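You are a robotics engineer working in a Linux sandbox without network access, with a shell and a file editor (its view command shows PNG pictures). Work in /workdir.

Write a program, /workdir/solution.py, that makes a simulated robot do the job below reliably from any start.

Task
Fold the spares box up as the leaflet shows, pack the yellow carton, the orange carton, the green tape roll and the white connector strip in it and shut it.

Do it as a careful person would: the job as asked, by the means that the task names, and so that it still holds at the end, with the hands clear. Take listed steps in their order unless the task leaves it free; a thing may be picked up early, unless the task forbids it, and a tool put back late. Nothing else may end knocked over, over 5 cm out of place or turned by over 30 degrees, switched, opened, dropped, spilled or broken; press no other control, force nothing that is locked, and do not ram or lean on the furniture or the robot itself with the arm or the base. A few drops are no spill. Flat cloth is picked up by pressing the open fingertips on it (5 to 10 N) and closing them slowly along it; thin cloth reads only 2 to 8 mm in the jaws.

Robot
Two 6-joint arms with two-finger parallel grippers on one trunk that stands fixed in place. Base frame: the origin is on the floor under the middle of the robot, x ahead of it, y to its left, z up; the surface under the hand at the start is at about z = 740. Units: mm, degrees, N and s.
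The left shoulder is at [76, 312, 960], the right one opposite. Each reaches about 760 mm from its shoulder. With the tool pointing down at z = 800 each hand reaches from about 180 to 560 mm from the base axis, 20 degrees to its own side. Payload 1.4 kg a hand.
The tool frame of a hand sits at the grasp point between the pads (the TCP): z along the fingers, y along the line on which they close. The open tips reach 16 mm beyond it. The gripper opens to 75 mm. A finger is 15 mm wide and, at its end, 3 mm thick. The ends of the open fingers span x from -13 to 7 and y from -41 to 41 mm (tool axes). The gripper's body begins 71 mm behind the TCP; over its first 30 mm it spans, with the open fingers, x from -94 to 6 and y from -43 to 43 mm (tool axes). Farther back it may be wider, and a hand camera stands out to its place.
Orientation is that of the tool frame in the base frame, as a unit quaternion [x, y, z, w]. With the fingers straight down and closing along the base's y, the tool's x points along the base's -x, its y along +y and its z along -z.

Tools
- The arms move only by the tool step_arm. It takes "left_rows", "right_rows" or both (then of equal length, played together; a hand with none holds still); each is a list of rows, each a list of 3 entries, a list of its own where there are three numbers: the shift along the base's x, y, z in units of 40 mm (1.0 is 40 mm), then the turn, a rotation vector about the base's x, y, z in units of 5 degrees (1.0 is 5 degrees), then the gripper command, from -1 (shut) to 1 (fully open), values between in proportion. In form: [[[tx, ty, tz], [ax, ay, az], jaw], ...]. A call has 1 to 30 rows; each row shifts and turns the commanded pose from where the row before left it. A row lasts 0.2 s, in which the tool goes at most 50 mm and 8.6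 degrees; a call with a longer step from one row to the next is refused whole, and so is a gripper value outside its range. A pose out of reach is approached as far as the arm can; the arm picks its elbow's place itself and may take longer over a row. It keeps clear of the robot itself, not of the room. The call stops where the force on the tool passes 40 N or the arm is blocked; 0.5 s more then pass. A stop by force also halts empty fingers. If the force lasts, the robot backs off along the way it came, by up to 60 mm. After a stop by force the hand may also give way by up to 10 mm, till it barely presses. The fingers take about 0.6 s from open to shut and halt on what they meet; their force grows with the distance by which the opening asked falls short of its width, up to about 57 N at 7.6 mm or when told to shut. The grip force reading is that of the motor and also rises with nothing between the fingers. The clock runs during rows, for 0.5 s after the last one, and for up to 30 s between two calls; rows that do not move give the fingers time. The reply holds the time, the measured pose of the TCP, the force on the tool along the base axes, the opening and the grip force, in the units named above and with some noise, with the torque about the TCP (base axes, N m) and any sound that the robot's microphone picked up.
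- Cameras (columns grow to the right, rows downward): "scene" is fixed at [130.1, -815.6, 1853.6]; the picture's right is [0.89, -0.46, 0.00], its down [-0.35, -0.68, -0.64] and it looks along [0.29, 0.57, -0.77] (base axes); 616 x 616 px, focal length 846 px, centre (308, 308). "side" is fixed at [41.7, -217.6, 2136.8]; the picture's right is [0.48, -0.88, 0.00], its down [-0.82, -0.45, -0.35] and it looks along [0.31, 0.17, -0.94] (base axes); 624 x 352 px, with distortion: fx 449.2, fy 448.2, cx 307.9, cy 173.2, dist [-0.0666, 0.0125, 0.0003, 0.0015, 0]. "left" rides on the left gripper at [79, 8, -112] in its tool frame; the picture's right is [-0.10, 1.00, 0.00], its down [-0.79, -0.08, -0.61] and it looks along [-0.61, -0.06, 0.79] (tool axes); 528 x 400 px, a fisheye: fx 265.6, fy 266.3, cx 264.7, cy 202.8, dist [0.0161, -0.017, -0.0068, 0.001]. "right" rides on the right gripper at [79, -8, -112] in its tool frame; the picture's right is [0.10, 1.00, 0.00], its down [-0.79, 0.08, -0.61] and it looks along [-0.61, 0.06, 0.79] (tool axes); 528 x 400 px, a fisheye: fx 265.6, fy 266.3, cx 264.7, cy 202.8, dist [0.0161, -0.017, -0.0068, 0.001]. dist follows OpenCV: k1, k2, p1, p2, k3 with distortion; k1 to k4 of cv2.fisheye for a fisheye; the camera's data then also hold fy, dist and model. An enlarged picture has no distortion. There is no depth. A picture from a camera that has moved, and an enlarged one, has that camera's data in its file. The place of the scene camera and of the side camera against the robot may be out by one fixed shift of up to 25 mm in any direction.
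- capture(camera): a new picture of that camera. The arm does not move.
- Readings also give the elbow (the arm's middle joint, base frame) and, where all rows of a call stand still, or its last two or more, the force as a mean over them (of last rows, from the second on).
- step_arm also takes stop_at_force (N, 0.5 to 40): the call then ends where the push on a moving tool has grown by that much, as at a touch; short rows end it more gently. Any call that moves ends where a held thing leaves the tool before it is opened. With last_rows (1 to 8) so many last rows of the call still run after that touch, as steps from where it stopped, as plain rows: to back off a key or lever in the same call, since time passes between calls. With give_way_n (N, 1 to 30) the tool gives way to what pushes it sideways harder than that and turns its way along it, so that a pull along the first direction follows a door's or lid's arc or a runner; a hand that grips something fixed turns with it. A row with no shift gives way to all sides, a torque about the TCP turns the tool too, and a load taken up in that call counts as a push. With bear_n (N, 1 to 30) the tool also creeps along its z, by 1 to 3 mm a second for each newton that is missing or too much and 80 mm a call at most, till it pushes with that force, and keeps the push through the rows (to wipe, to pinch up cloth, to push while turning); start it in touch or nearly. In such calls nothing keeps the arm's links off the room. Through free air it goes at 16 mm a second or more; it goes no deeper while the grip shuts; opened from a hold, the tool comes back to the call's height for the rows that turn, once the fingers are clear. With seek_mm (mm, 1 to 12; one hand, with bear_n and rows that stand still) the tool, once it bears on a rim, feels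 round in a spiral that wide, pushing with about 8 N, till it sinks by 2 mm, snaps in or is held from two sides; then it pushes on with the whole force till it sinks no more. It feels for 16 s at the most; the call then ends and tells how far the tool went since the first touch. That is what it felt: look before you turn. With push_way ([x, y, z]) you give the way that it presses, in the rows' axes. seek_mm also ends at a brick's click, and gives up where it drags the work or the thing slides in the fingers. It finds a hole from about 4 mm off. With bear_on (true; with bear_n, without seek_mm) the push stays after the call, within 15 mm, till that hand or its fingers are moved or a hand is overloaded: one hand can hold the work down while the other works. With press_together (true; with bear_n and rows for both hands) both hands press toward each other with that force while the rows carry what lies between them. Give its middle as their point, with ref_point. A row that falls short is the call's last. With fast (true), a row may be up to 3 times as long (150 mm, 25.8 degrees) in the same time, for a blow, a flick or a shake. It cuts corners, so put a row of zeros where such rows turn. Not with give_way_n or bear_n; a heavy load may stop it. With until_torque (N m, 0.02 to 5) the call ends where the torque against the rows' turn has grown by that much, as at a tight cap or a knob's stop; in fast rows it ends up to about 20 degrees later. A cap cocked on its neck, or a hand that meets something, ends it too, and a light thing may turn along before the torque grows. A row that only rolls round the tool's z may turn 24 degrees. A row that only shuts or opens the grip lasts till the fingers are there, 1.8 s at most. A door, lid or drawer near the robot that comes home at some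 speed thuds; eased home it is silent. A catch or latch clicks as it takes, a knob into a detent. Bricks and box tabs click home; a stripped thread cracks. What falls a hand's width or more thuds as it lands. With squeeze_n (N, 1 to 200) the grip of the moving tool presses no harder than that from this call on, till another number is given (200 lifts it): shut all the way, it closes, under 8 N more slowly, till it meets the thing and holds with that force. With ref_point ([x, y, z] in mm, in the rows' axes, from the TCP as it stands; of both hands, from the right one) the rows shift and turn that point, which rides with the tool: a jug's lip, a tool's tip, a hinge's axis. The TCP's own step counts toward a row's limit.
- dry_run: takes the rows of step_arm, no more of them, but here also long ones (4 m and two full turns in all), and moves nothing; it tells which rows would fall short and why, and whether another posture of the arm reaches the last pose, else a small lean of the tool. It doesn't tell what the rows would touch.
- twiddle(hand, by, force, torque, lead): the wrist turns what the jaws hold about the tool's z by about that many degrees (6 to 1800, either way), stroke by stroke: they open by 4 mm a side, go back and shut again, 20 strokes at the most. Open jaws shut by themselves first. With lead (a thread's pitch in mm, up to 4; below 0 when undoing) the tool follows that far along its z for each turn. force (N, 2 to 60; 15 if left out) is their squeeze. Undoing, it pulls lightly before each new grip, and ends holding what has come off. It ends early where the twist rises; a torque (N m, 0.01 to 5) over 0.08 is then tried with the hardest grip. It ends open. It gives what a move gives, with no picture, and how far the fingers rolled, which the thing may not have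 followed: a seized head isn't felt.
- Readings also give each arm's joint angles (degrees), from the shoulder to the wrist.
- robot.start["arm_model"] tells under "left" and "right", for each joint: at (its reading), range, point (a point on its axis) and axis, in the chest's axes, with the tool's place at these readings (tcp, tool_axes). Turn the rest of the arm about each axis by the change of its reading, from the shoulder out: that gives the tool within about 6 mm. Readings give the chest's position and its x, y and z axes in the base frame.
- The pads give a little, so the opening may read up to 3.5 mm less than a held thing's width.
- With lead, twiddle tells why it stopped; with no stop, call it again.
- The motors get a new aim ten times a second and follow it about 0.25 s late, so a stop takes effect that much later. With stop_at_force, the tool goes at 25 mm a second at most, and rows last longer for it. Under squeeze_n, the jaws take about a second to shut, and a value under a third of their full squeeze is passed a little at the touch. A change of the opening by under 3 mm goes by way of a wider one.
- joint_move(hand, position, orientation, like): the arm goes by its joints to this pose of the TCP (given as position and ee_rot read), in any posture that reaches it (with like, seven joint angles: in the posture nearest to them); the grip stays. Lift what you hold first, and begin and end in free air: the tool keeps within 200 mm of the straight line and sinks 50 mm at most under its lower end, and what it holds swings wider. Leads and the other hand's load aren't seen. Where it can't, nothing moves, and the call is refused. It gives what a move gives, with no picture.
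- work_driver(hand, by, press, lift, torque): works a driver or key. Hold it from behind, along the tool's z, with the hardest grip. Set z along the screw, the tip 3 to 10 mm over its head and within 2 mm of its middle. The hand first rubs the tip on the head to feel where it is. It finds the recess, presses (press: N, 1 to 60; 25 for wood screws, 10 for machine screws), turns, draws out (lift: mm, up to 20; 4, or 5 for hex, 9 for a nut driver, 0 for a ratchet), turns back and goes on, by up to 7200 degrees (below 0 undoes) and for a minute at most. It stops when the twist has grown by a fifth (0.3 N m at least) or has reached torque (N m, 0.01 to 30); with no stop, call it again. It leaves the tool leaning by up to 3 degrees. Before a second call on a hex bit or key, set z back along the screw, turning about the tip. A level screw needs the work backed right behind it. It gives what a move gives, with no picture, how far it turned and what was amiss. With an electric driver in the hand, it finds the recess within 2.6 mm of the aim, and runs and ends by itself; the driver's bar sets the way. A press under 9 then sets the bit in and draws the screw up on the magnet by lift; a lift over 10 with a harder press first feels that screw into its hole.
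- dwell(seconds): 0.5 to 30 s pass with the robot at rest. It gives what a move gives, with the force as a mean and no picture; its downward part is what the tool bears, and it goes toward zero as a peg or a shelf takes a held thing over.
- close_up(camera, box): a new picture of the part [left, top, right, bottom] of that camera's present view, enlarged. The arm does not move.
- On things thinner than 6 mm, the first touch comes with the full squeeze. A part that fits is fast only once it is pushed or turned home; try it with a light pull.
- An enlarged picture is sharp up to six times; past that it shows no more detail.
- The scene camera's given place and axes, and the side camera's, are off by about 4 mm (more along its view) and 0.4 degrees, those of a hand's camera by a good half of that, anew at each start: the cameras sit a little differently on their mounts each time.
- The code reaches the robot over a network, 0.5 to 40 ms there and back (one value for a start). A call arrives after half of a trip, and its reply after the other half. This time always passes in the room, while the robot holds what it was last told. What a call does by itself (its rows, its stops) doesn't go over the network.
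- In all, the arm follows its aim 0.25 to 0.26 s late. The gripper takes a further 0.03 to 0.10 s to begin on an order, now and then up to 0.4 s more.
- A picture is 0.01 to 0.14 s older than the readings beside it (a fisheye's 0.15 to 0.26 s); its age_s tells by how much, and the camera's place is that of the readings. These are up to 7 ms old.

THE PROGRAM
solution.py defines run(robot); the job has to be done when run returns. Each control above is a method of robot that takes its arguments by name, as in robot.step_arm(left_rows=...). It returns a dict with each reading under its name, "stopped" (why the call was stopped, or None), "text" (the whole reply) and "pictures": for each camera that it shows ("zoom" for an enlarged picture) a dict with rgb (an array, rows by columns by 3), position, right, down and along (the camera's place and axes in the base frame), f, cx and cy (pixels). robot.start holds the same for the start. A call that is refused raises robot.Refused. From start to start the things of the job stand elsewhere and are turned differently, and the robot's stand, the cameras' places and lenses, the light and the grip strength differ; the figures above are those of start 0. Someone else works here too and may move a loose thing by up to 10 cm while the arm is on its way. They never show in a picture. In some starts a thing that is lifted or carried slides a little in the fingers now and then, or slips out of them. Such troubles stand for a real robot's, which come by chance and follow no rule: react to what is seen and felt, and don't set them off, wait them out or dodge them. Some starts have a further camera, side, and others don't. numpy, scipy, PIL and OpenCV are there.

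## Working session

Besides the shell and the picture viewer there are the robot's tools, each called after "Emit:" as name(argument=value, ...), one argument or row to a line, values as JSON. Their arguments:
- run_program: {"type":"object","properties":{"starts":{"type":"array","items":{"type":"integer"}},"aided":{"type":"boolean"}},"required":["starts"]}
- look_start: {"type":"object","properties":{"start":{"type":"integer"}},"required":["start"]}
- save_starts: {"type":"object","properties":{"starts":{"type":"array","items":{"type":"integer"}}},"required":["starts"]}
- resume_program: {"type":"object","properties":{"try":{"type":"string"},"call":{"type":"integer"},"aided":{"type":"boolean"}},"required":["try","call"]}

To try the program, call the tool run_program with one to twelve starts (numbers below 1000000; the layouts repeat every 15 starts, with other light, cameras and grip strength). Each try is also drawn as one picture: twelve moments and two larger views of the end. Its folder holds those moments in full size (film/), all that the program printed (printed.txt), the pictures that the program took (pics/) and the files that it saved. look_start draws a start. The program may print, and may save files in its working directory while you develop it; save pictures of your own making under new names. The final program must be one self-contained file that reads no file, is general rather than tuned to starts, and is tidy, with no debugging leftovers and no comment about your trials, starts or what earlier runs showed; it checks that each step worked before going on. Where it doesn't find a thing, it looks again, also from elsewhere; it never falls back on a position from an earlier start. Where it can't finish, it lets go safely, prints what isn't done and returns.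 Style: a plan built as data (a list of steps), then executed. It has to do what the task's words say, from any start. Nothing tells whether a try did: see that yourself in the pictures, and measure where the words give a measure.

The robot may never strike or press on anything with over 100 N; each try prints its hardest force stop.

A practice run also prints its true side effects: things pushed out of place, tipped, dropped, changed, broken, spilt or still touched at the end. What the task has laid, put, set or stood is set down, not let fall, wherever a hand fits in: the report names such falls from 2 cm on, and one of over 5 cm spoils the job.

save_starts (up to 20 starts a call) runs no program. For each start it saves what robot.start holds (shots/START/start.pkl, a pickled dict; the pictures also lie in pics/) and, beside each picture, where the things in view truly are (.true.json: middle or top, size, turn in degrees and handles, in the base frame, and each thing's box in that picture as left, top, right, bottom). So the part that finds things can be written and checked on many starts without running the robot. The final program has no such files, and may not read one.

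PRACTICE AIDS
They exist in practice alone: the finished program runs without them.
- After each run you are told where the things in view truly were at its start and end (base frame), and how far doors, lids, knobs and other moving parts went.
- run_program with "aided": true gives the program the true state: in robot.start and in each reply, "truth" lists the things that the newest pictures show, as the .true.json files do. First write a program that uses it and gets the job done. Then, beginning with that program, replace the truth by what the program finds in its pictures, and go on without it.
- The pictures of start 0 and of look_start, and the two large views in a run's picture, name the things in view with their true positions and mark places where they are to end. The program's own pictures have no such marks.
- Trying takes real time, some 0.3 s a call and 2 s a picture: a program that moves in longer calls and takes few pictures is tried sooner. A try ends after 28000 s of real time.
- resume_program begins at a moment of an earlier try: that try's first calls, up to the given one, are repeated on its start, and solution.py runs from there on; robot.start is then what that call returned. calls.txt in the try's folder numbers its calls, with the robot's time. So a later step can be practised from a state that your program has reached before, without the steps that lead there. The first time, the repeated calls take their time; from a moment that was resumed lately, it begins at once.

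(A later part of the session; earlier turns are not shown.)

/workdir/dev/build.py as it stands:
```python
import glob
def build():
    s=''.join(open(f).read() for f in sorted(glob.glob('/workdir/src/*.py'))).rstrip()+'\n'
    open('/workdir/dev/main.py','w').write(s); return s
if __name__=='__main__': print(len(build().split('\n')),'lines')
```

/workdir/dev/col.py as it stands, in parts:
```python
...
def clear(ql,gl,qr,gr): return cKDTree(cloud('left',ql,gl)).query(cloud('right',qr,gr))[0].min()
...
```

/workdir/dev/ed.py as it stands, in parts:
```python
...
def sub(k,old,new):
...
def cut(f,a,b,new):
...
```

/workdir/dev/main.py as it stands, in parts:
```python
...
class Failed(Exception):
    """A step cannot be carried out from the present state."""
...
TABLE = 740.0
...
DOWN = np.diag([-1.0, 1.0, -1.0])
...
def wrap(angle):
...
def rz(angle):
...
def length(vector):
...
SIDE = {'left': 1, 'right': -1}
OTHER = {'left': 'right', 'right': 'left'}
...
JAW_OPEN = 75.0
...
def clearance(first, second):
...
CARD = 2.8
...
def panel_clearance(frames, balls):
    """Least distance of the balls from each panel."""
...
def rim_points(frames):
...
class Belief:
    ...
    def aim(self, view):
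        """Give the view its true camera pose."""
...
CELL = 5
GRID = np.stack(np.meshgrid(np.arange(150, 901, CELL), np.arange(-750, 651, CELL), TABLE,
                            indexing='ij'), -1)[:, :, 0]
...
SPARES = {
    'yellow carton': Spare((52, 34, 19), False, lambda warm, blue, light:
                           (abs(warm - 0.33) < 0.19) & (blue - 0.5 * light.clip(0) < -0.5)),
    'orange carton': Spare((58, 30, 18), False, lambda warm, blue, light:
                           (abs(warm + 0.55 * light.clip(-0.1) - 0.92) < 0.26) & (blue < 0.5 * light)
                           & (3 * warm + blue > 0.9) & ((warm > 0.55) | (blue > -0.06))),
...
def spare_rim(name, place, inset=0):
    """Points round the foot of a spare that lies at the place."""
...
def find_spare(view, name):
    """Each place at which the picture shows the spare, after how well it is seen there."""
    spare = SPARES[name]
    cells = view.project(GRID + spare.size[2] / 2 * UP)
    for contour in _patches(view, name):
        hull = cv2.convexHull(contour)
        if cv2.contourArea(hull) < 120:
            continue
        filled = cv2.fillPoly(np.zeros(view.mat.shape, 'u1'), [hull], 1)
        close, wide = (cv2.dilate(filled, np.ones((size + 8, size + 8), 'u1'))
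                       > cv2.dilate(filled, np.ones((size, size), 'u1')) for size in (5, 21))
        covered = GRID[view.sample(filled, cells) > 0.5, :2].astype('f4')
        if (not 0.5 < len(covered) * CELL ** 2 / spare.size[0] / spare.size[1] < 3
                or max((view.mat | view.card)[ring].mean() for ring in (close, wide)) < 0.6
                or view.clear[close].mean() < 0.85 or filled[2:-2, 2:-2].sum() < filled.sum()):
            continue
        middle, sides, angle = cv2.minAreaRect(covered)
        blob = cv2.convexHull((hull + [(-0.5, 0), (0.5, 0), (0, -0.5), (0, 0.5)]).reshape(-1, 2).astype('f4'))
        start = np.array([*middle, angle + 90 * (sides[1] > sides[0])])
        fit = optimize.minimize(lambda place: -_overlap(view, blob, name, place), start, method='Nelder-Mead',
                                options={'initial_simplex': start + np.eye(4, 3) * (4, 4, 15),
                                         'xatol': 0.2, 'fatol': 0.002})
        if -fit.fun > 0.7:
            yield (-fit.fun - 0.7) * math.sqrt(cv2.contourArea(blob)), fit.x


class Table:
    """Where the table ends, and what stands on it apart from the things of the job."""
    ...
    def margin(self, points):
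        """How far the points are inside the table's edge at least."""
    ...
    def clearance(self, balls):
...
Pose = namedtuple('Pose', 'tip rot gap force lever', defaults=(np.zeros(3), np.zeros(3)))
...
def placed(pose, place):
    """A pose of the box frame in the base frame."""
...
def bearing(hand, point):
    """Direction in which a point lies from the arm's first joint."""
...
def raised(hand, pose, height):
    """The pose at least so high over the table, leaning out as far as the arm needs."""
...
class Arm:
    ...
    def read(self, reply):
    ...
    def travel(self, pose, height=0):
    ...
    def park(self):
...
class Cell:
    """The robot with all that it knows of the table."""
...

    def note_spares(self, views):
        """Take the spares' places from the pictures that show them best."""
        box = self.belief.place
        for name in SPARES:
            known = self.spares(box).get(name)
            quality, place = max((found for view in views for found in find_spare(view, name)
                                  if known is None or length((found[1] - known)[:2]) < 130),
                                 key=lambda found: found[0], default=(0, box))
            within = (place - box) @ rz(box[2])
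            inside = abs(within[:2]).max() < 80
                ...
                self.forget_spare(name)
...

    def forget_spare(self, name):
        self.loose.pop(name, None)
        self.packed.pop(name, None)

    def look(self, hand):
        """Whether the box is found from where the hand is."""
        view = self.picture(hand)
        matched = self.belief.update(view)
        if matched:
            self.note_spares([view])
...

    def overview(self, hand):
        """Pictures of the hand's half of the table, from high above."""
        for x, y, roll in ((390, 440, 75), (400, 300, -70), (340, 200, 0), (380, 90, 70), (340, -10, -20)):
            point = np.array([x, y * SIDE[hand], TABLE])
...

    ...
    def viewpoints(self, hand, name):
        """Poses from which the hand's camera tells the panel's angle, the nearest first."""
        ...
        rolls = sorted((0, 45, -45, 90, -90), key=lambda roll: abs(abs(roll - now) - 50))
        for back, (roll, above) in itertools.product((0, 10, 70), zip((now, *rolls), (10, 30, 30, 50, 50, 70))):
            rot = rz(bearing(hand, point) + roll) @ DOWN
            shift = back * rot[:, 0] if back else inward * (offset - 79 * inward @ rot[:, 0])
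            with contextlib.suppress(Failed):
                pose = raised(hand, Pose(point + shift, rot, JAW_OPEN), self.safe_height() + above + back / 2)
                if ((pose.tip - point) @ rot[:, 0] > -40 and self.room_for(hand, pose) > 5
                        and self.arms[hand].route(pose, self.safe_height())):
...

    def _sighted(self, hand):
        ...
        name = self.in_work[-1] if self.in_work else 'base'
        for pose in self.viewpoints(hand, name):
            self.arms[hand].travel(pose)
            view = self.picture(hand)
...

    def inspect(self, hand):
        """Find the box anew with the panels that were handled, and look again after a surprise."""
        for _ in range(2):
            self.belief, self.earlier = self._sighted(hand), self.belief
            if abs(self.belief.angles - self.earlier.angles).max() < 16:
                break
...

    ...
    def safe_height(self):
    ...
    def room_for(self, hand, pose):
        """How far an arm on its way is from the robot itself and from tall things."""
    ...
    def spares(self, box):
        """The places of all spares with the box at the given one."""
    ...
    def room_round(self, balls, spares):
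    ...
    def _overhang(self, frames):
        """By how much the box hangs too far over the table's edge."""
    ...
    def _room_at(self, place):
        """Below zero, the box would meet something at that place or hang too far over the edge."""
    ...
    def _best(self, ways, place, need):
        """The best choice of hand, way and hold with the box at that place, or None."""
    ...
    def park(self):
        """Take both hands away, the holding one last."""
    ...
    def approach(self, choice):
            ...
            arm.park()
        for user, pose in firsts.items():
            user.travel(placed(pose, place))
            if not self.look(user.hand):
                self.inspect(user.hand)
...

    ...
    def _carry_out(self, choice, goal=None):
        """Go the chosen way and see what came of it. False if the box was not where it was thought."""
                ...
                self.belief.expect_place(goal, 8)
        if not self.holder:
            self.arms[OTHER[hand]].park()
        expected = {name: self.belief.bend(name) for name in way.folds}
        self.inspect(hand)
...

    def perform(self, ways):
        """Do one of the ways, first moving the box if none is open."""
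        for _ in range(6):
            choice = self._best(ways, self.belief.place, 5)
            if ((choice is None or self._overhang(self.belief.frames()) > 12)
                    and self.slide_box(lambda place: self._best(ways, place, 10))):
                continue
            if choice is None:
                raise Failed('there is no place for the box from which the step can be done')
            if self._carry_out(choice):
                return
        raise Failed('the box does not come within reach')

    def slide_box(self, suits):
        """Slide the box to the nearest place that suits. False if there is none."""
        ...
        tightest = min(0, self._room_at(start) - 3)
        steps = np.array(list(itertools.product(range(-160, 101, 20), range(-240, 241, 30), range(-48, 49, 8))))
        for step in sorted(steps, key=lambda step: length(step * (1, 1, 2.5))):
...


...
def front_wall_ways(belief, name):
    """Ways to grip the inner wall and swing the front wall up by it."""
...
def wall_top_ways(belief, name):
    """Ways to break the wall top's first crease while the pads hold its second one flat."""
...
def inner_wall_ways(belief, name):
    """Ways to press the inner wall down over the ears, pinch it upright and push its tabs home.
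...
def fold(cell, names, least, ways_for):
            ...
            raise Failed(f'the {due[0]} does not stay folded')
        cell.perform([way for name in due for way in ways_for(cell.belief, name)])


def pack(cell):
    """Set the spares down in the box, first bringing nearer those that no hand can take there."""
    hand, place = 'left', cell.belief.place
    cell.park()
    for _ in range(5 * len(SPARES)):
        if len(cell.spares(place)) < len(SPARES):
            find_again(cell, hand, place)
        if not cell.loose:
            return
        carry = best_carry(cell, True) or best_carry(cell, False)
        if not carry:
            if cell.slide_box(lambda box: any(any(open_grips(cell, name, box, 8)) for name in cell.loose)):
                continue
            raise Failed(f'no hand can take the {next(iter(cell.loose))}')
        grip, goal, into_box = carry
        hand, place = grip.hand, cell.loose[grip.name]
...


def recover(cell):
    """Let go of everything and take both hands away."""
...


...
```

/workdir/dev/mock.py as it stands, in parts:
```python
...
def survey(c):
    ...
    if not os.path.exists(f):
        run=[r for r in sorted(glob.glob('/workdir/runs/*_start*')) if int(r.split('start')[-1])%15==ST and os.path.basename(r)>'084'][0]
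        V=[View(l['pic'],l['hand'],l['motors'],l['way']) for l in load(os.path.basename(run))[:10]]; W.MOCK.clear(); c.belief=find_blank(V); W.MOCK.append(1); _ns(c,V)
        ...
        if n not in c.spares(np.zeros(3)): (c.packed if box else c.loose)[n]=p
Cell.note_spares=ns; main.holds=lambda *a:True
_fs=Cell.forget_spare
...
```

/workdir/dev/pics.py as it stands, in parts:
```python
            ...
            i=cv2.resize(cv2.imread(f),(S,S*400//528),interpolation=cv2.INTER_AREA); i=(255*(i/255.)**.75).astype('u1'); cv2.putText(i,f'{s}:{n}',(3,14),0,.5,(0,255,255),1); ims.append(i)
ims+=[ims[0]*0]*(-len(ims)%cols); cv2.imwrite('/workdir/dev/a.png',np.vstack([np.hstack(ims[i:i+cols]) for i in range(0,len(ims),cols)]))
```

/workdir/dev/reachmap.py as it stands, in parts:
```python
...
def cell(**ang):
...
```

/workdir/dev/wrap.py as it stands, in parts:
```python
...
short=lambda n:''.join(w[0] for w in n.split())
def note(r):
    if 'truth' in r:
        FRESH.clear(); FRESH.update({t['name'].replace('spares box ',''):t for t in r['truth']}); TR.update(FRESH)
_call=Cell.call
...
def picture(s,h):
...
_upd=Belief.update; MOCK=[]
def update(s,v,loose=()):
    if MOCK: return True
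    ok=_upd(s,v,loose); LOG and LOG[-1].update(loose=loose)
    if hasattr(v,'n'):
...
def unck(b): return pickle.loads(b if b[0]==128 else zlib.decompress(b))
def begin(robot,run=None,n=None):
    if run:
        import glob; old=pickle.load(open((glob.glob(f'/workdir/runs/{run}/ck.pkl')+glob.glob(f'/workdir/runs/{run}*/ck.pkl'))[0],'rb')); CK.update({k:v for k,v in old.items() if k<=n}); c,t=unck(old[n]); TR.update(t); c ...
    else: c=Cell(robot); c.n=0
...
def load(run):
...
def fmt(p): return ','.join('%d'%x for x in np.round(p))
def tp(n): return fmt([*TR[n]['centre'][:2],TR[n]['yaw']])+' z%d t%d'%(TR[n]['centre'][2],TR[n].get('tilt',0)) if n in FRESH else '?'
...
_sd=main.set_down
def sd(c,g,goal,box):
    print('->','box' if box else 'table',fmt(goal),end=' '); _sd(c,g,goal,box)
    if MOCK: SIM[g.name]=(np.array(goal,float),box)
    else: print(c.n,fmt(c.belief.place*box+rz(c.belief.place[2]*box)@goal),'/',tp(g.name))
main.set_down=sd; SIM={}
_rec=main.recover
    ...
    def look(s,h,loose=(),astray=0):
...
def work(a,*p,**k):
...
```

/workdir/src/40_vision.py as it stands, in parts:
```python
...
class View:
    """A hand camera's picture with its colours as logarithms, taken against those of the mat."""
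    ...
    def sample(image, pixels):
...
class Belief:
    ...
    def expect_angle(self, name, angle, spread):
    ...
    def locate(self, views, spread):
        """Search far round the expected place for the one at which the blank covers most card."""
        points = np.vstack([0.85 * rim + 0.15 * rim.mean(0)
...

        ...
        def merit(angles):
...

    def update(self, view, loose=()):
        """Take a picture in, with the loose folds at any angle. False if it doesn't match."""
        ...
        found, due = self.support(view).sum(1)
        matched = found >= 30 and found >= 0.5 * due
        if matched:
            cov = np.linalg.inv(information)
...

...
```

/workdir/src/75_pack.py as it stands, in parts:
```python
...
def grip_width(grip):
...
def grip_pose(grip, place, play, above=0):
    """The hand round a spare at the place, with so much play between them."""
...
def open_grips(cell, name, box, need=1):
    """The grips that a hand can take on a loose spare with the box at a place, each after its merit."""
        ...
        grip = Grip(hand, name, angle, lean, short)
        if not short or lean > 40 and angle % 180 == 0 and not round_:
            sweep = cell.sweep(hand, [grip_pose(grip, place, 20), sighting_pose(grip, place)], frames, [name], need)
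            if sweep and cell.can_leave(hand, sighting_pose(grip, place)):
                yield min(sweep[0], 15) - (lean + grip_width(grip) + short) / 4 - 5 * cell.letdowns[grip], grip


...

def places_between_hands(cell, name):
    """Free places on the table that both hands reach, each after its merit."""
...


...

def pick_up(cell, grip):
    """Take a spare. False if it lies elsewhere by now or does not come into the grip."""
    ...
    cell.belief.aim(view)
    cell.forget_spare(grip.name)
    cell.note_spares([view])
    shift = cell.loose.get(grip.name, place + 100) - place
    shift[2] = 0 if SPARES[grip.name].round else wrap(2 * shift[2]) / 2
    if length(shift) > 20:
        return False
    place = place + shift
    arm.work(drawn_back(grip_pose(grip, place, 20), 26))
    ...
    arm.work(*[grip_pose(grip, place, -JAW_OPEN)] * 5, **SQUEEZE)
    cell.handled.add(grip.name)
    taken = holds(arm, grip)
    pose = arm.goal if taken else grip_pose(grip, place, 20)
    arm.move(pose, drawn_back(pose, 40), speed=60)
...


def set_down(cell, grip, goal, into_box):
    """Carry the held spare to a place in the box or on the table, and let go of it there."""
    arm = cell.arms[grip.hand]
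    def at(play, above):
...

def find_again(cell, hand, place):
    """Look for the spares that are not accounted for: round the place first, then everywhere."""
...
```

```bash
cd /workdir/dev; export OMP_NUM_THREADS=1 OPENBLAS_NUM_THREADS=1; python3 tr.py 113:3 | cut -c1-330 | sed -n 3,12p; python3 tr.py 115:13 | cut -c1-330 | sed -n 3,12p;  python3 - <<'EOF'
from wrap import *
c,_=unck(pickle.load(open(f'/workdir/runs/115_start4/ck.pkl','rb'))[240])
loose=c.loose; c.loose={}
def scan(ways):
  out=[]
  for y in range(-260,0,20):
    for x,yaw in itertools.product(range(400,541,20),range(150,220,10)):
      g=np.array([x,y,yaw],float)
      if c._room_at(g)>=0:
        ch=c._best(ways,g,8)
        if ch:
          c.loose=loose; ok=c._room_at(g)>=0 and bool(c._best(ways,g,8)); c.loose={}
          out.append(ch.hand[0]+fmt(g)+'*'*ok)
    if len(out)>8: break
  print(out)
scan(front_wall_ways(c.belief,'front wall'))
c.belief.expect_angle('front wall',52,1); c.belief.expect_angle('inner wall',30,1)
scan(wall_top_ways(c.belief,'inner wall'))
c.belief.expect_angle('wall top',37,1); c.belief.expect_angle('inner wall',24,1)
scan(inner_wall_ways(c.belief,'front wall'))
EOF
```

```text
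[r rs m91] 42 rs=14/16 [r rs m366] 54 rs=67/67 [r rs m446H] 69 rs=85/84 [r slide 445,-99,148 m16] 80 l=0/? [r ls m163] 96 ls=29/31 [r ls m446] 108 ls=88/89 CK 108 step 1 
[r lbe m-46H] 121 lbe=83/83 [l rfe m-41H] 136 rfe=84/84 [l slide 465,-101,155 m16] 146 l=0/? [r rbe m-51H] 157 rbe=82/84 [r slide 402,-155,164 m20]  NOFIT 167 167 l=0/? [r lfe m-51H] !! 169 ['left hand out of reach, approached as far as the arm can: row 27 (row 27: the arm would meet the other arm; short by 18.0 mm and 2.0 degre
[r iw m94] !! 193 ['left hand out of reach, approached as far as the arm can: row 3 (row 3: the arm would meet the other arm; short by 26.0 mm and 0.0 degrees)']  !! 194 ['left hand out of reach, approached as far as the arm can: row 1 (row 1: the arm would meet the other arm; short by 7.0 mm and 0.0 degrees)']  !! 195 ['left ha
[r slide 381,-55,190 m20] 265 l=0/? [l fw m45H] 290 fw=53/? wt=0/1 iw=25/26 CK 290 step 4 
[l slide 381,4,165 m16]  NOFIT 300  NOFIT 300 300 l=0/? [l iw m40H] 323 fw=53/52 wt=38/43 iw=18/15 CK 323 step 5 
[l fw m0H] !(left): theH thing left the tool ['heard: click, click'] [ 0.5 -0.7 14.1] [-0.8 -1.1 4.6]  357 fw=96/89 wt=89/92 iw=102/87 lfe=86/90 rfe=88/90 ls=90/? rs=90/? CK 357 step 6 
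[r llw m168] 376 llw=30/32 [r llw m416] 388 llw=80/81 [r llw m465H] 404 llw=103/? [r slide 415,0,181 m20] 415 l=0/? [r rlw m120] 432 rlw=20/21 [r rlw m359] !(right): force 40 N  446 rlw=52/52 [r rlw m465H] 461 rlw=105/? CK 461 step 7 
[r lf m164] 479 lf=32/33 [r lf m332] 491 lf=58/60 CK 491 step 8 
[l pick yello t0 l0 s0] 501 True gap 33.5 408,239,50 / 411,240,51 z789 t0 -> box 36,44,180 509 387,-54,364 / 396,-50,3 z752 t0 [l pick white t180 l34 s0] 521 True gap 19.0 597,170,153 / 577,185,152 z768 t5 -> box -36,-30,0 529 453,26,183 / 464,37,-176 z751 t0 [l pick orang t180 l12 s0] 541 True gap 29.0 519,217,178 / 510,219,-1 
[r bw m55] 600 bw=33/20 l=-5/11 lf=59/60 CK 600 step 10 
[r rs m96] 44 rs=15/16 [r rs m359] !(right): force 40 N  59 rs=63/64 [r rs m438H] 72 rs=80/80 [r slide 399,-81,-160 m20] 83 l=0/? [r ls m167] 102 ls=17/0 [r rs m438H] 117 rs=89/80 [r slide 386,-81,-155 m20] 127 l=0/? [r ls m217] 146 ls=29/31 [r ls m256] 164 ls=56/57 [r ls m450H] 179 ls=84/85 CK 179 step 1 
[r rbe m-15H] 189 rbe=90/91 [r lbe m-20H] 200 lbe=90/91 [l lfe m-41H] 214 lfe=81/83 [l slide 382,-82,-183 m16] 224 l=0/? [l rfe m-46H] 236 rfe=84/83 CK 236 step 2 
[l iw m94] 257 fw=0/0 wt=0/-1 iw=14/14 [l iw m135] 275 fw=0/0 wt=0/0 iw=23/24 CK 275 step 3 
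[l slide 362,-56,-182 m20] 282 l=0/? [l fw m55H] 308 fw=52/? wt=0/1 iw=24/26 CK 308 step 4 
[l slide 384,0,-197 m16]  NOFIT 318  NOFIT 318 318 l=0/? [l iw m40H] 342 fw=52/51 wt=38/34 iw=14/22 CK 342 step 5 
[l slide 387,2,-188 m20] 352 l=0/? [l fw m0H] !(left): theH thing left the tool [ 1. -0.7 21.2] [-0.5 1.3 3.5]  !! 379 ['heard: click, click']  387 fw=88/89 wt=88/90 iw=102/90 lfe=89/? rfe=89/90 ls=89/? rs=91/? CK 387 step 6 
[r llw m168] 410 llw=30/32 [r llw m426] 423 llw=83/84 [r llw m468H] 439 llw=102/? [r slide 432,2,-183 m19] 450 l=0/? [r rlw m118] 468 rlw=21/22 [r rlw m359] 480 rlw=67/67 [r rlw m426H] 496 rlw=96/? CK 496 step 7 
[r lf m164] 516 lf=33/33 [r lf m336] 528 lf=61/61 CK 528 step 8 
[l pick white t180 l34 s0] 538 False gap 40.5 633,120,135 / 596,95,131 z748 t0 [l pick yello t270 l0 s0] 545 True gap 51.4 413,278,62 / 421,277,61 z787 t1 -> box -36,-38,180 554 470,38,0 / 480,31,0 z752 t0 [l pick white t180 l24 s0] 565 True gap 19.0 587,98,132 / 580,111,131 z773 t2 -> box 36,-38,0 572 400,41,-181 / 408,38,177 z
[r bw m52] NOFIT 634 FAILED at 634 the base is not to be seen Traceback (most recent call last):
  File "<stdin>", line 16, in <module>
  File "<stdin>", line 13, in scan
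TypeError: can't multiply sequence by non-int of type 'numpy.bool'
```

```bash
cd /workdir/dev; export OMP_NUM_THREADS=1 OPENBLAS_NUM_THREADS=1; cat > /tmp/scan4.py <<'EOF'
import sys; sys.path.insert(0,'/workdir/dev')
from wrap import *
c,_=unck(pickle.load(open(f'/workdir/runs/115_start4/ck.pkl','rb'))[240])
loose=c.loose; c.loose={}
def scan(ways):
  out=[]
  for y in range(-260,100,20):
    for x,yaw in itertools.product(range(400,541,20),range(140,220,10)):
      g=np.array([x,y,yaw],float)
      if c._room_at(g)>=0:
        ch=c._best(ways,g,8)
        if ch:
          c.loose=loose; ok=c._room_at(g)>=0 and bool(c._best(ways,g,8)); c.loose={}
          out.append(ch.hand[0]+fmt(g)+'*'*int(ok))
    if len(out)>8: break
  print(out)
scan(front_wall_ways(c.belief,'front wall'))
c.belief.expect_angle('front wall',52,1); c.belief.expect_angle('inner wall',30,1)
scan(wall_top_ways(c.belief,'inner wall'))
c.belief.expect_angle('wall top',37,1); c.belief.expect_angle('inner wall',24,1)
scan(inner_wall_ways(c.belief,'front wall'))
EOF
python3 /tmp/scan4.py; cat ../src/20_arm.py
```

```text
['l400,-40,180', 'l400,-20,180', 'l420,-20,180', 'l420,-20,190', 'l420,-20,200', 'l440,-20,210', 'l400,0,180', 'l420,0,170', 'l420,0,180', 'l420,0,190', 'l420,0,200', 'l440,0,190', 'l440,0,200', 'l440,0,210']
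['l420,40,170*', 'l440,40,160*', 'l400,60,180*', 'l420,60,170*', 'l440,60,160*', 'l440,60,170*', 'l460,60,160*', 'l400,80,180*', 'l420,80,170*', 'l420,80,180*', 'l440,80,160*', 'l440,80,170*', 'l440,80,180*', 'l460,80,160*', 'l460,80,170*']
['l420,-80,200*', 'l420,-60,200', 'l440,-60,200', 'l440,-60,210', 'l420,-40,190', 'l420,-40,200', 'l440,-40,200', 'l440,-40,210', 'l460,-40,210']
# ---------------------------------------------------------------- arm model

SIDE = {'left': 1, 'right': -1}
OTHER = {'left': 'right', 'right': 'left'}
JOINT_LOW = np.array([-148.0, -88, 2, -88, 2, -118])
JOINT_HIGH = np.array([173.0, 118, 175, 88, 178, 118])
JOINT_FRICTION = np.array([0.4, 1.5, 0.95, 1.1, 1.05, 1.0])  # as lag behind the aim
JOINT_STIFFNESS = np.array([80.0, 80, 80, 10, 10, 10]) * RAD  # N m per degree
TIP = np.array([0.0, 0.0, 16.0])  # the fingertips in the tool frame
PALM = np.array([-94.0, 0.0, -87.0])  # the far edge of the gripper's body, from the fingertips
WRIST_TO_TIP = np.array([44.0, 0.0, 182.3])
UPPER_ARM, FOREARM = 264.0, 252.24
JAW_OPEN = 75.0

Chain = namedtuple('Chain', 'tip rot points axes wrist')


def forward(hand, q):
    """Fingertip pose, with a point on each joint's axis and that axis."""
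    s = SIDE[hand]
    root = np.array([60.0, 300 * s, 960])
    swing = rz(-s * q[0])
    shoulder = root + 20 * swing[:, 0]
    elbow = shoulder + swing @ ry(q[1]) @ [0, 0, UPPER_ARM]
    pitch = elbow + swing @ ry(q[1] + q[2] - 90) @ [245, 0, 60]
    wrist = swing @ ry(q[1] + q[2] + q[3] - 180)
    centre = pitch - 74 * wrist[:, 2]
    rot = wrist @ rx(s * (q[4] - 90)) @ rz(s * q[5]) @ DOWN
    points = np.array([root, shoulder, elbow, pitch, centre, centre])
    axes = np.array([-s * UP, *[swing[:, 1]] * 3, s * wrist[:, 0], -s * rot[:, 2]])
    return Chain(centre + rot @ WRIST_TO_TIP, rot, points, axes, wrist)


def inverse(hand, tip, rot):
    """Joint angles for a fingertip pose, and their least distance from any limit."""
    s = SIDE[hand]
    x, y, z = tip - rot @ WRIST_TO_TIP - (60, 300 * s, 960)
    azimuth = atan(y, x)
    m = rz(-azimuth) @ rot @ DOWN
    pitch = atan(m[0, 2], m[2, 2])
    lean = atan(-m[1, 2], math.hypot(m[1, 0], m[1, 1]))
    out = math.hypot(x, y) - 20 + 74 * sin(pitch)
    z += 74 * cos(pitch)
    bend = (out * out + z * z - UPPER_ARM ** 2 - FOREARM ** 2) / (2 * UPPER_ARM * FOREARM)
    bend = math.acos(min(1.0, max(-1.0, bend))) / RAD
    q2 = atan(out, z) - atan(FOREARM * sin(bend), UPPER_ARM + FOREARM * cos(bend))
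    q3 = bend + 13.76
    q = np.array([-s * azimuth, q2, q3, pitch - q2 - q3 + 180, 90 + s * lean,
                  s * atan(m[1, 0], m[1, 1])])
    stretch = UPPER_ARM + FOREARM - math.hypot(out, z)
    return q, min(stretch / 2, (q - JOINT_LOW).min(), (JOINT_HIGH - q).min())


def joint_torques(chain, point, force):
    """Torque (N m) about each joint of a force that acts at a point of the hand."""
    return (np.cross(point - chain.points, force) * chain.axes).sum(1) / 1000


def _row_of_balls(start, end, radius, count):
    return [[*p, radius] for p in np.linspace(start, end, count)]


FINGER_BALLS = np.array(_row_of_balls((1, 2, -6), (1, 12, -78), 6, 5)
                        + _row_of_balls((-8, 2, -6), (-86, 12, -78), 6, 7))
HAND_BALLS = np.array(
    [[x, y, -96, 13] for x in (-82, -57, -31, -6) for y in (-31, 0, 31)]
    + _row_of_balls((-44, 0, -125), (-44, 0, -200), 31, 4)
    + _row_of_balls((0, 0, -140), (60, 0, -140), 9, 3) + [[88, 0, -139, 26]])
WRIST_BALLS = np.array([[65, 0, 0, 46], [25, 0, 50, 44], [0, 0, 74, 44]], float)


def hand_balls(tip, rot, gap):
    """Balls (x, y, z, radius) that fill the gripper and its camera."""
    finger = FINGER_BALLS + (0, gap / 2, 0, 0)
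    balls = np.vstack([finger, finger * (1, -1, 1, 1), HAND_BALLS])
    balls[:, :3] = balls[:, :3] @ rot.T + tip
    return balls


def arm_balls(hand, q, gap):
    """Balls that fill the gripper, the wrist and the forearm."""
    chain = forward(hand, q)
    wrist = WRIST_BALLS.copy()
    wrist[:, :3] = wrist[:, :3] @ chain.wrist.T + chain.points[4]
    return np.vstack([hand_balls(chain.tip, chain.rot, gap), wrist,
                      _row_of_balls(chain.points[3], chain.points[2], 40, 6)])


def clearance(first, second):
    return (cdist(first[:, :3], second[:, :3]) - first[:, 3:] - second[:, 3]).min()


def shelf_clearance(balls):
    """Distance from the shelf on which the arms stand."""
    ahead = np.maximum(balls[:, 0] - 172, 0)
    above = np.maximum(abs(balls[:, 2] - 845) - 30, 0)
    return (np.hypot(ahead, above) - balls[:, 3]).min()
```

View /workdir/runs/115_start4/film.png

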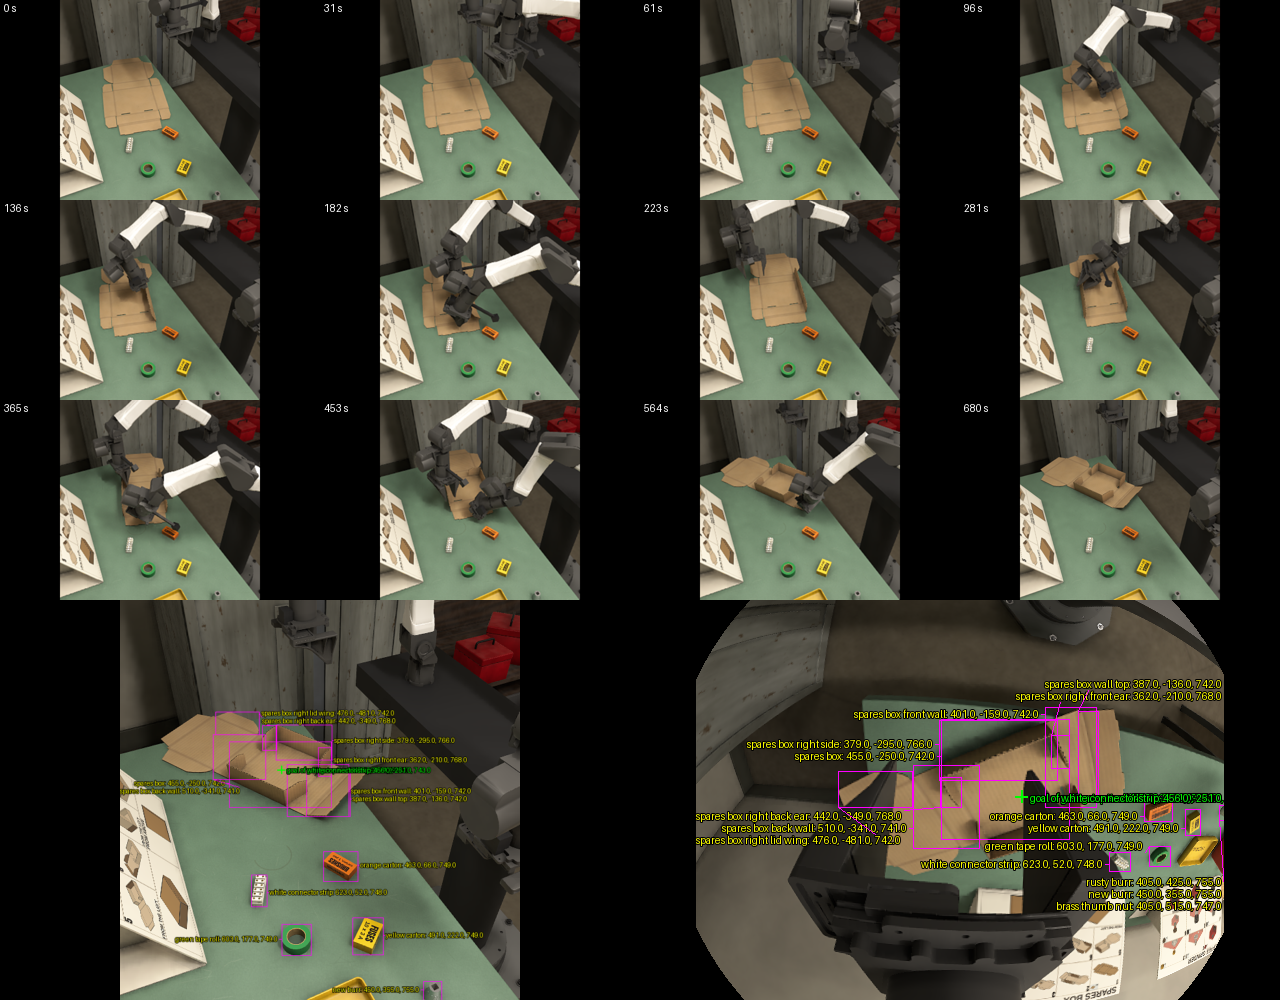

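```bash
cd /workdir/dev; export OMP_NUM_THREADS=1 OPENBLAS_NUM_THREADS=1; cat ed.py | head -40; python3 - <<'EOF'
from ed import *
# finder
sub('45',"""                or max((view.mat | view.card)[ring].mean() for ring in (close, wide)) < 0.6
                or view.clear[close].mean() < 0.85 or filled[2:-2, 2:-2].sum() < filled.sum()):""","""                or ground < 0.3 or view.clear[round_it].mean() < 0.85 or filled[2:-2, 2:-2].sum() < filled.sum()):""")
sub('45',"""        close, wide = (cv2.dilate(filled, np.ones((size + 8, size + 8), 'u1'))
                       > cv2.dilate(filled, np.ones((size, size), 'u1')) for size in (5, 21))
""","""        round_it = cv2.dilate(filled, np.ones((13, 13), 'u1')) > cv2.dilate(filled, np.ones((5, 5), 'u1'))
        ground = (view.mat | view.card)[round_it].mean()
""")
sub('45',"""            yield (-fit.fun - 0.7) * math.sqrt(cv2.contourArea(blob)), fit.x""","""            yield (-fit.fun - 0.7) * math.sqrt(cv2.contourArea(blob)) * min(1, ground / 0.3 - 1), fit.x""")
cut('60','    def note_spares(self, views):','    def forget_spare','''    def note_spare(self, name, views, least):
        """Take a spare's place from the picture that shows it best. False if none shows it that well."""
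        box = self.belief.place
        known = self.spares(box).get(name)
        quality, place = max((found for view in views for found in find_spare(view, name)
                              if known is None or length((found[1] - known)[:2]) < 130),
                             key=lambda found: found[0], default=(0, box))
        within = (place - box) @ rz(box[2])
        inside = abs(within[:2]).max() < 80
        if quality < least or not (name in self.handled if inside else name not in self.packed):
            return False
        self.forget_spare(name)
        (self.packed if inside else self.loose)[name] = within if inside else place
        return True

    def note_spares(self, views):
        for name in SPARES:
            self.note_spare(name, views, 2.5 if name in self.missing() else 5)

    def missing(self):
        return [name for name in SPARES if name not in self.loose and name not in self.packed]

''')
sub('60','''    def look(self, hand):
        """Whether the box is found from where the hand is."""
        view = self.picture(hand)
        matched = self.belief.update(view)
''','''    def look(self, hand, share=0.5):
        """Whether that share of the box's edges is found from where the hand is."""
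        view = self.picture(hand)
        matched = self.belief.update(view, share=share)
''')
sub('40',"def update(self, view, loose=()):","def update(self, view, loose=(), share=0.5):")
sub('40',"found >= 0.5 * due\n        if matched","found >= share * due\n        if matched")
sub('dev/wrap.py',"def update(s,v,loose=()):","def update(s,v,loose=(),share=.5):")
sub('dev/wrap.py',"ok=_upd(s,v,loose);","ok=_upd(s,v,loose,share);")
sub('60','''        for user, pose in firsts.items():
            user.travel(placed(pose, place))
            if not self.look(user.hand):''','''        for (user, pose), share in zip(firsts.items(), (0.5, 0.25)):
            user.travel(placed(pose, place))
            if not self.look(user.hand, share):''')
sub('60','''        for back, (roll, above) in itertools.product((0, 10, 70), zip((now, *rolls), (10, 30, 30, 50, 50, 70))):
            rot = rz(bearing(hand, point) + roll) @ DOWN
            shift = back * rot[:, 0] if back else inward * (offset - 79 * inward @ rot[:, 0])
            with contextlib.suppress(Failed):
                pose = raised(hand, Pose(point + shift, rot, JAW_OPEN), self.safe_height() + above + back / 2)
''','''        for back, (roll, above) in itertools.product(range(0, 301, 60), zip((now, *rolls), (10, 30, 30, 50, 50, 70))):
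            rot = rz(bearing(hand, point) + roll) @ DOWN
            shift = inward * (offset - 79 * inward @ rot[:, 0]) - back * rz(bearing(hand, point))[:, 0]
            with contextlib.suppress(Failed):
                pose = raised(hand, Pose(point + shift, rot, JAW_OPEN), self.safe_height() + above)
''')
sub('60','''        for pose in self.viewpoints(hand, name):
''','''        for pose in itertools.islice(self.viewpoints(hand, name), 12):
''')
sub('60','''surprise."""
''','''surprise."""
        if self.holder != OTHER[hand]:
            self.arms[OTHER[hand]].park()
''')
sub('60','''        if not self.holder:
            self.arms[OTHER[hand]].park()
        expected''','''        expected''')
cut('60','    def perform(self, ways):','    def slide_box','''    def perform(self, ways):
        """Do one of the ways, first moving the box if none is open. False if there is no place for it."""
        for _ in range(6):
            choice = self._best(ways, self.belief.place, 5)
            if ((choice is None or self._overhang(self.belief.frames()) > 12)
                    and self.slide_box(lambda place: self._best(ways, place, 10))):
                continue
            if choice is None or self._carry_out(choice):
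                return choice is not None
        raise Failed('the box does not come within reach')

''')
sub('60','range(-240, 241, 30)','range(-300, 301, 30)')
# pack
sub('75','''        if not short or lean > 40 and angle % 180 == 0 and not round_:''','''        if cell.letdowns[grip] < 3 and (not short or lean > 40 and angle % 180 == 0 and not round_):''')
sub('75','/ 4 - 5 * cell.letdowns[grip], grip','/ 4 - 8 * cell.letdowns[grip], grip')
cut('75','def places_between_hands','def pick_up','''def places_on_table(cell, name, worth, gain=-math.inf):
    """Free places on the table that are worth so much more than the spare's, each after its merit."""
    others = {other: place for other, place in cell.loose.items() if other != name}
    now = cell.loose[name][:2]
    for x, y in itertools.product(range(280, 631, 35), range(-210, 421, 35)):
        ball = np.array([[x, y, TABLE + 5, 35]])
        room = min(cell.room_round(ball, others), panel_clearance(cell.belief.frames(), ball).min(),
                   cell.table.margin(ball) - 20, 45)
        if room > 15 and length(now - (x, y)) > 30 and worth(x, y) > worth(*now) + gain:
            for angle in range(0, 360, 30):
                yield room / 2 + worth(x, y) / 3, np.array([x, y, angle])


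def places_between_hands(cell, name):
    return places_on_table(cell, name, lambda x, y: -math.hypot(x - 60, abs(y) + 300))


def remoteness(x, y):
    """How far a place is from where the two hands work best together."""
    return math.hypot(x - 380, y / 2)


def places_aside(cell, name):
    return places_on_table(cell, name, remoteness, 40)


def best_carry(cell, names, places_for):
    """The best grip and goal for one of these loose spares, or None."""
    into_box = places_for is places_in_box
    box, frames, options = cell.belief.place * into_box, cell.belief.frames(), []
    for name in names:
        goals = list(places_for(cell, name))
        options += [(merit + worth, grip, goal) for merit, grip in open_grips(cell, name, cell.belief.place)
                    for worth, goal in goals if grip.lean < 40 or places_for is places_between_hands]
    for _, grip, goal in sorted(options, key=lambda option: -option[0]):
        poses = (placed(grip_pose(grip, goal, 14, above - TABLE), box) for above in (CARD, 70))
        sweep = cell.sweep(grip.hand, poses, frames, [grip.name], 6)
        others = {name: place for name, place in cell.spares(cell.belief.place).items() if name != grip.name}
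        if sweep and cell.room_round(sweep[1], others) > 1:
            return grip, goal, into_box
    return None


def holds(arm, grip):
    """Whether the jaws are as wide as the spare, which may also lie on its side."""
    return any(abs(arm.gap - width) < 6 for width in SPARES[grip.name].size if width <= grip_width(grip))


''')
sub('75','''    cell.forget_spare(grip.name)
    cell.note_spares([view])
    shift = cell.loose.get(grip.name, place + 100) - place
''','''    cell.note_spares([view])
    if not cell.note_spare(grip.name, [view], 1):
        cell.forget_spare(grip.name)
        return False
    shift = cell.loose[grip.name] - place
''')
sub('75','''    cell.handled.add(grip.name)
''','''    cell.handled.add(grip.name)
    cell.forget_spare(grip.name)
''')
sub('75','''    """Carry the held spare to a place in the box or on the table, and let go of it there."""''','''    """Carry the held spare to a place in the box or on the table. False if it is lost on the way."""''')
sub('75','''    cell.forget_spare(grip.name)
    arm.work(*[at(14, -1)] * 3, at(14, 67), speed=60)
''','''    arrived = holds(arm, grip)
    arm.work(*[at(14, -1)] * 3, at(14, 67), speed=60)
    return arrived
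''')
s=open('/workdir/src/75_pack.py').read(); s=s[:s.index('def find_again')]+'''def views_round(cell, hand, place):
    """Pictures of a place from three sides."""
    point = np.array([*place[:2], TABLE])
    for roll in (0, 80, -80):
        rot = rz(bearing(hand, point) + roll) @ DOWN
        with contextlib.suppress(Failed):
            pose = raised(hand, Pose(point - 45 * rot[:, 0], rot, JAW_OPEN), cell.safe_height())
            if cell.room_for(hand, pose) > 5:
                cell.arms[hand].travel(pose)
                yield cell.picture(hand)


def find_missing(cell, views):
    """Take pictures for as long as a spare is not accounted for."""
    while cell.missing() and (view := next(views, None)):
        cell.belief.update(view)
        cell.note_spares([view])


def search_table(cell):
    find_missing(cell, (view for hand in SIDE for view in cell.overview(hand)))
    if cell.missing():
        raise Failed(f'the {cell.missing()[0]} is not to be seen')


def carry(cell, grip, goal, into_box):
    """Try to take a spare to its goal, and see where it lies after that."""
    place, arrived = cell.loose[grip.name], False
    cell.letdowns[grip] += 1
    if pick_up(cell, grip):
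        try:
            arrived = set_down(cell, grip, goal, into_box)
        except Failed:
            if holds(cell.arms[grip.hand], grip):
                set_down(cell, grip, place, False)
                raise
        cell.letdowns[grip] -= arrived
        place = cell.belief.place if into_box else goal
    find_missing(cell, views_round(cell, grip.hand, place))
    if arrived and grip.name in cell.missing():
        (cell.packed if into_box else cell.loose)[grip.name] = goal
    search_table(cell)


def put_aside(cell):
    """Make room for the box by moving the spare that is most in the way."""
    cell.park()
    for name in sorted(cell.loose, key=lambda name: remoteness(*cell.loose[name][:2])):
        if move := best_carry(cell, [name], places_aside):
            return carry(cell, *move)
    raise Failed('there is no place for the box from which the step can be done')
'''; open('/workdir/src/75_pack.py','w').write(s)
sub('60','''        for x, y, roll in ((390, 440, 75)''','''        self.arms[OTHER[hand]].park()
        for x, y, roll in ((390, 440, 75)''')
sub('80','''        cell.perform([way for name in due for way in ways_for(cell.belief, name)])
''','''        while not cell.perform([way for name in due for way in ways_for(cell.belief, name)]):
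            put_aside(cell)
''')
cut('80','def pack(cell):','def recover','''def pack(cell):
    """Set the spares down in the box, first bringing nearer those that no hand can take there."""
    cell.park()
    search_table(cell)
    for _ in range(5 * len(SPARES)):
        if not cell.loose:
            return
        if move := best_carry(cell, cell.loose, places_in_box) or best_carry(cell, cell.loose, places_between_hands):
            carry(cell, *move)
        elif not cell.slide_box(lambda box: any(any(open_grips(cell, name, box, 8)) for name in cell.loose)):
            raise Failed(f'no hand can take the {next(iter(cell.loose))}')
    raise Failed('the spares do not stay in the hand')


''')
sub('80','tries=3','tries=5')
sub('dev/mock.py',"Cell.note_spares=ns;","Cell.note_spares=ns; _n1=Cell.note_spare; Cell.note_spare=lambda c,n,V,q:_n1(c,n,V,q) if len(V)>1 else True;")
EOF
rm -f /tmp/mock/s4.pkl; python3 sp.py 115 113; time python3 mock.py p4 | cut -c1-2500
```

```text
import re,glob
def _f(k): return glob.glob(f'/workdir/src/{k}*.py')[0] if k[0].isdigit() else f'/workdir/{k}'
def sub(k,old,new):
    f=_f(k); s=open(f).read(); assert s.count(old)==1,(k,s.count(old),old[:60]); open(f,'w').write(s.replace(old,new))
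def span(s,name):
    m=list(re.finditer(rf'^( *)(?:@\w+\n *)?(?:def|class) {name}\b',s,re.M)); assert len(m)==1,(name,len(m)); m=m[0]; ind=len(m[1])
    e=re.compile(rf'\n\n+(?= {{0,{ind}}}\S)|\s*\Z').search(s,m.end()); return m.start(),e.start()
def put(k,name,text):
    """replace a def (text='' deletes it)"""
    f=_f(k); s=open(f).read(); a,b=span(s,name); t=text.strip('\n')
    open(f,'w').write(s[:a]+t+s[b:] if t else s[:a].rstrip('\n')+s[b:])
def after(k,name,text):
    f=_f(k); s=open(f).read(); a,b=span(s,name); t=text.strip('\n')
    open(f,'w').write(s[:b]+('\n\n' if t[0]==' ' else '\n\n\n')+t+s[b:])
def show(k,*names):
    s=open(_f(k)).read()
    for n in names: a,b=span(s,n); print(s[a:b]+'\n')

def cut(f,a,b,new):
    import glob; p=glob.glob(f'/workdir/src/{f}*')[0]; s=open(p).read(); i=s.index(a); j=s.index(b,i) if b else len(s); open(p,'w').write(s[:i]+new+s[j:])
hits,false,missed [1211, 4, 127] [7.3 6.5]
L4 506,-162,167 |0 4s| [r rs m91] [r rs m366] [r rs m438 held] [r slide 465,-162,167 m20] [r ls m163] [r ls m255] [r ls m446 held] |1 1s| [r rbe m-20 held] [r lbe m-20 held] [r slide 405,-162,175 m20] [r lfe m-51 held] [r slide 425,-192,183 m20] [r slide 445,-222,207 m20] [r rfe m-41 held] |2 8s| [r iw m118] |3 0s| [r pick orang t270 l34 s0] -> table 630,-210,90 /workdir/dev/main.py:726: RuntimeWarning: Mean of empty slice.
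  ground = (view.mat | view.card)[round_it].mean()
numpy/_core/_methods.py:144: RuntimeWarning: invalid value encountered in scalar divide
  ret = ret.dtype.type(ret / rcount)
Traceback (most recent call last):
  File "/workdir/dev/mock.py", line 44, in <module>
    c=go(Mock(ST)) if 'p' in a else runpy.run_path('/workdir/solution.py')['run'](Mock(ST)); print('END')
      ~~^^^^^^^^^^
  File "/workdir/dev/wrap.py", line 131, in go
    VERB[:]=verb.get(k,[0]); r=attempt(c,PLAN[k]); c.step=k+1
                               ~~~~~~~^^^^^^^^^^^
  File "/workdir/dev/main.py", line 2064, in attempt
    return step.action(cell, *step.arguments)
           ~~~~~~~~~~~^^^^^^^^^^^^^^^^^^^^^^^
  File "/workdir/dev/main.py", line 2015, in fold
    put_aside(cell)
    ~~~~~~~~~^^^^^^
  File "/workdir/dev/main.py", line 2000, in put_aside
    return carry(cell, *move)
  File "/workdir/dev/main.py", line 1987, in carry
    cell.letdowns[grip] -= arrived
TypeError: unsupported operand type(s) for -=: 'int' and 'NoneType'

real	0m21.880s
user	0m21.250s
sys	0m0.600s
```

```bash
cd /workdir/dev; export OMP_NUM_THREADS=1 OPENBLAS_NUM_THREADS=1; python3 - <<'EOF'
from ed import *
sub('dev/wrap.py',"end=' '); _sd(c,g,goal,box)\n","end=' '); r=_sd(c,g,goal,box)\n")
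sub('dev/wrap.py',"'/',tp(g.name))\nmain.set_down","'/',tp(g.name),'' if r else 'LOST')\n    return r\nmain.set_down")
sub('75','return math.hypot(x - 380, y / 2)','return math.hypot(x - 380, max(y - 50, 0))')
cut('45','        round_it = cv2.dilate','        middle, sides, angle','''        covered = GRID[view.sample(filled, cells) > 0.5, :2].astype('f4')
        if (not 0.5 < len(covered) * CELL ** 2 / spare.size[0] / spare.size[1] < 3
                or filled[2:-2, 2:-2].sum() < filled.sum()):
            continue
        round_it = cv2.dilate(filled, np.ones((13, 13), 'u1')) > cv2.dilate(filled, np.ones((5, 5), 'u1'))
        ground = (view.mat | view.card)[round_it].mean()
        if ground < 0.3 or view.clear[round_it].mean() < 0.85:
            continue
''')
EOF
python3 sp.py 115 113 109; time python3 mock.py p4 | cut -c1-2500
```

```text
hits,false,missed [1595, 8, 189] [7. 7.]
L4 506,-162,167 |0 0s| [r rs m91] [r rs m366] [r rs m438 held] [r slide 465,-162,167 m20] [r ls m163] [r ls m255] [r ls m446 held] |1 1s| [r rbe m-20 held] [r lbe m-20 held] [r slide 405,-162,175 m20] [r lfe m-51 held] [r slide 425,-192,183 m20] [r slide 445,-222,207 m20] [r rfe m-41 held] |2 8s| [r iw m118] |3 0s| [l pick orang t180 l12 s0] -> table 455,385,240 [r slide 425,-42,215 m20] [l fw m45 held] |4 10s| [r slide 405,47,175 m16] [l iw m40 held] |5 2s| [l fw m0 held] |6 0s| [r llw m168] [r llw m426] [l slide 405,47,191 m20] [r rlw m94] [r rlw m363] [r rlw m426 held] |7 2s| [r lf m164] [r lf m329] |8 0s| [l pick yello t270 l12 s0] -> box -36,-38,180 [l pick orang t180 l24 s0] -> box 36,-28,0 [l pick green t180 l24 s0] -> box 36,46,240 [l slide 405,47,183 m20] [r pick white t0 l46 s0] -> table 385,210,30 [l pick white t0 l12 s0] -> box -36,46,180 |9 1s| [r bw m62] |10 0s| [r bw m24]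 |11 0s| |12 0s| END
real	0m26.227s
user	0m26.165s
sys	0m0.052s
```

```bash
cd /workdir/dev; export OMP_NUM_THREADS=1 OPENBLAS_NUM_THREADS=1; cat > maps.py <<'EOF'
import sys,glob,json; sys.path.insert(0,'/workdir/dev')
import build; build.build()
from wrap import *
os.chdir('/tmp/mock'); ims=[]
for ST in map(int,sys.argv[1:]):
    run=os.path.basename([r for r in sorted(glob.glob('/workdir/runs/*_start*')) if int(r.split('start')[-1])%15==ST and os.path.basename(r)>'084'][0])
    ck=pickle.load(open(f'/workdir/runs/{run}/ck.pkl','rb')); c=unck(ck[min(ck)])[0]
    V=[View(l['pic'],l['hand'],l['motors'],l['way']) for l in load(run)[:10]]
    for v in V: c.belief.aim(v)
    T=Table(V,rim_points(c.belief.frames())+[spare_rim(*s) for s in c.loose.items()])
    things={}
    for f in glob.glob(f'/workdir/shots/{ST}/pics/*.true.json'):
        for t in json.load(open(f))['things']: things[t['name']]=t
    h=(T.room==0).sum(0); im=np.zeros(h.shape+(3,),'u1'); im[T.depth>0]=(60,90,60); im[h>0]=cv2.applyColorMap((np.sqrt(h/31)*255).astype('u1'),cv2.COLORMAP_JET)[h>0]
    im=cv2.resize(im,None,fx=2,fy=2,interpolation=0); out=[]
    for n,t in things.items():
        if 'spares box' in n: continue
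        p=t.get('centre',t.get('top')); cv2.circle(im,(int((p[1]+750)/2.5),int((p[0]-150)/2.5)),3,(0,255,255) if n in SPARES else (255,255,255),1)
        if n not in SPARES: out.append('%s %d'%(short(n),T.clearance(np.array([[*p[:2],745,0]]))+8))
    print(ST,*out); cv2.putText(im,str(ST),(3,14),0,.5,(0,255,255)); ims.append(im)
ims+=[ims[0]*0]*(-len(ims)%3); cv2.imwrite('/workdir/dev/a.png',np.vstack([np.hstack(ims[i:i+3]) for i in range(0,len(ims),3)]))
EOF
python3 maps.py 1 2 3 4 5 6 7 8 9 11 12 13
```

```text
Traceback (most recent call last):
  File "/workdir/dev/maps.py", line 10, in <module>
    T=Table(V,rim_points(c.belief.frames())+[spare_rim(*s) for s in c.loose.items()])
                                                                    ^^^^^^^
AttributeError: 'Cell' object has no attribute 'loose'. Did you mean: 'look'?
```

```bash
cd /workdir/dev; export OMP_NUM_THREADS=1 OPENBLAS_NUM_THREADS=1; ls ../runs | tail -32 | tr '\n' ' '; sed -i "s/os.path.basename(r)>'084'/os.path.basename(r)>'109'/" maps.py; python3 maps.py 1 2 3 4 5 6 7 8 9 11 12 13
```

```text
103_start0 104_start0 105_start0 106_start0 107_start0 108_start10 108_start14 108_start2 108_start5 109_start10 109_start14 109_start2 109_start5 110_start14 111_start5 112_start14 113_start1 113_start11 113_start12 113_start3 113_start6 113_start7 113_start8 113_start9 114_start1 115_start1 115_start11 115_start13 115_start4 115_start6 115_start8 115_start9 1 btn 5 rb 60 cg 0 rb 0
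2 btn 7 rb 65 rb 0 cg 0 nb 76
3 nb 90
4 rb 11 btn 70 rb 93 nb 85 cg 0
5 rb 5 btn 10 rb 61 nb 62
6 nb 85 rb 14 st 0
7 nb 67 rb 5
8 cg 0 rb 55 btn 7 rb 0 hl 0 nb 73 bh 0 st 0
9 cg 0 btn 0 rb 55 rb 0 hl 0 nb 80 bh 0 st 0
11 nb 72 st 0 rb 0
12 nb 85 rb 7 st 0
13 rb 14 btn 14 rb 18 nb 80 cg 0
```

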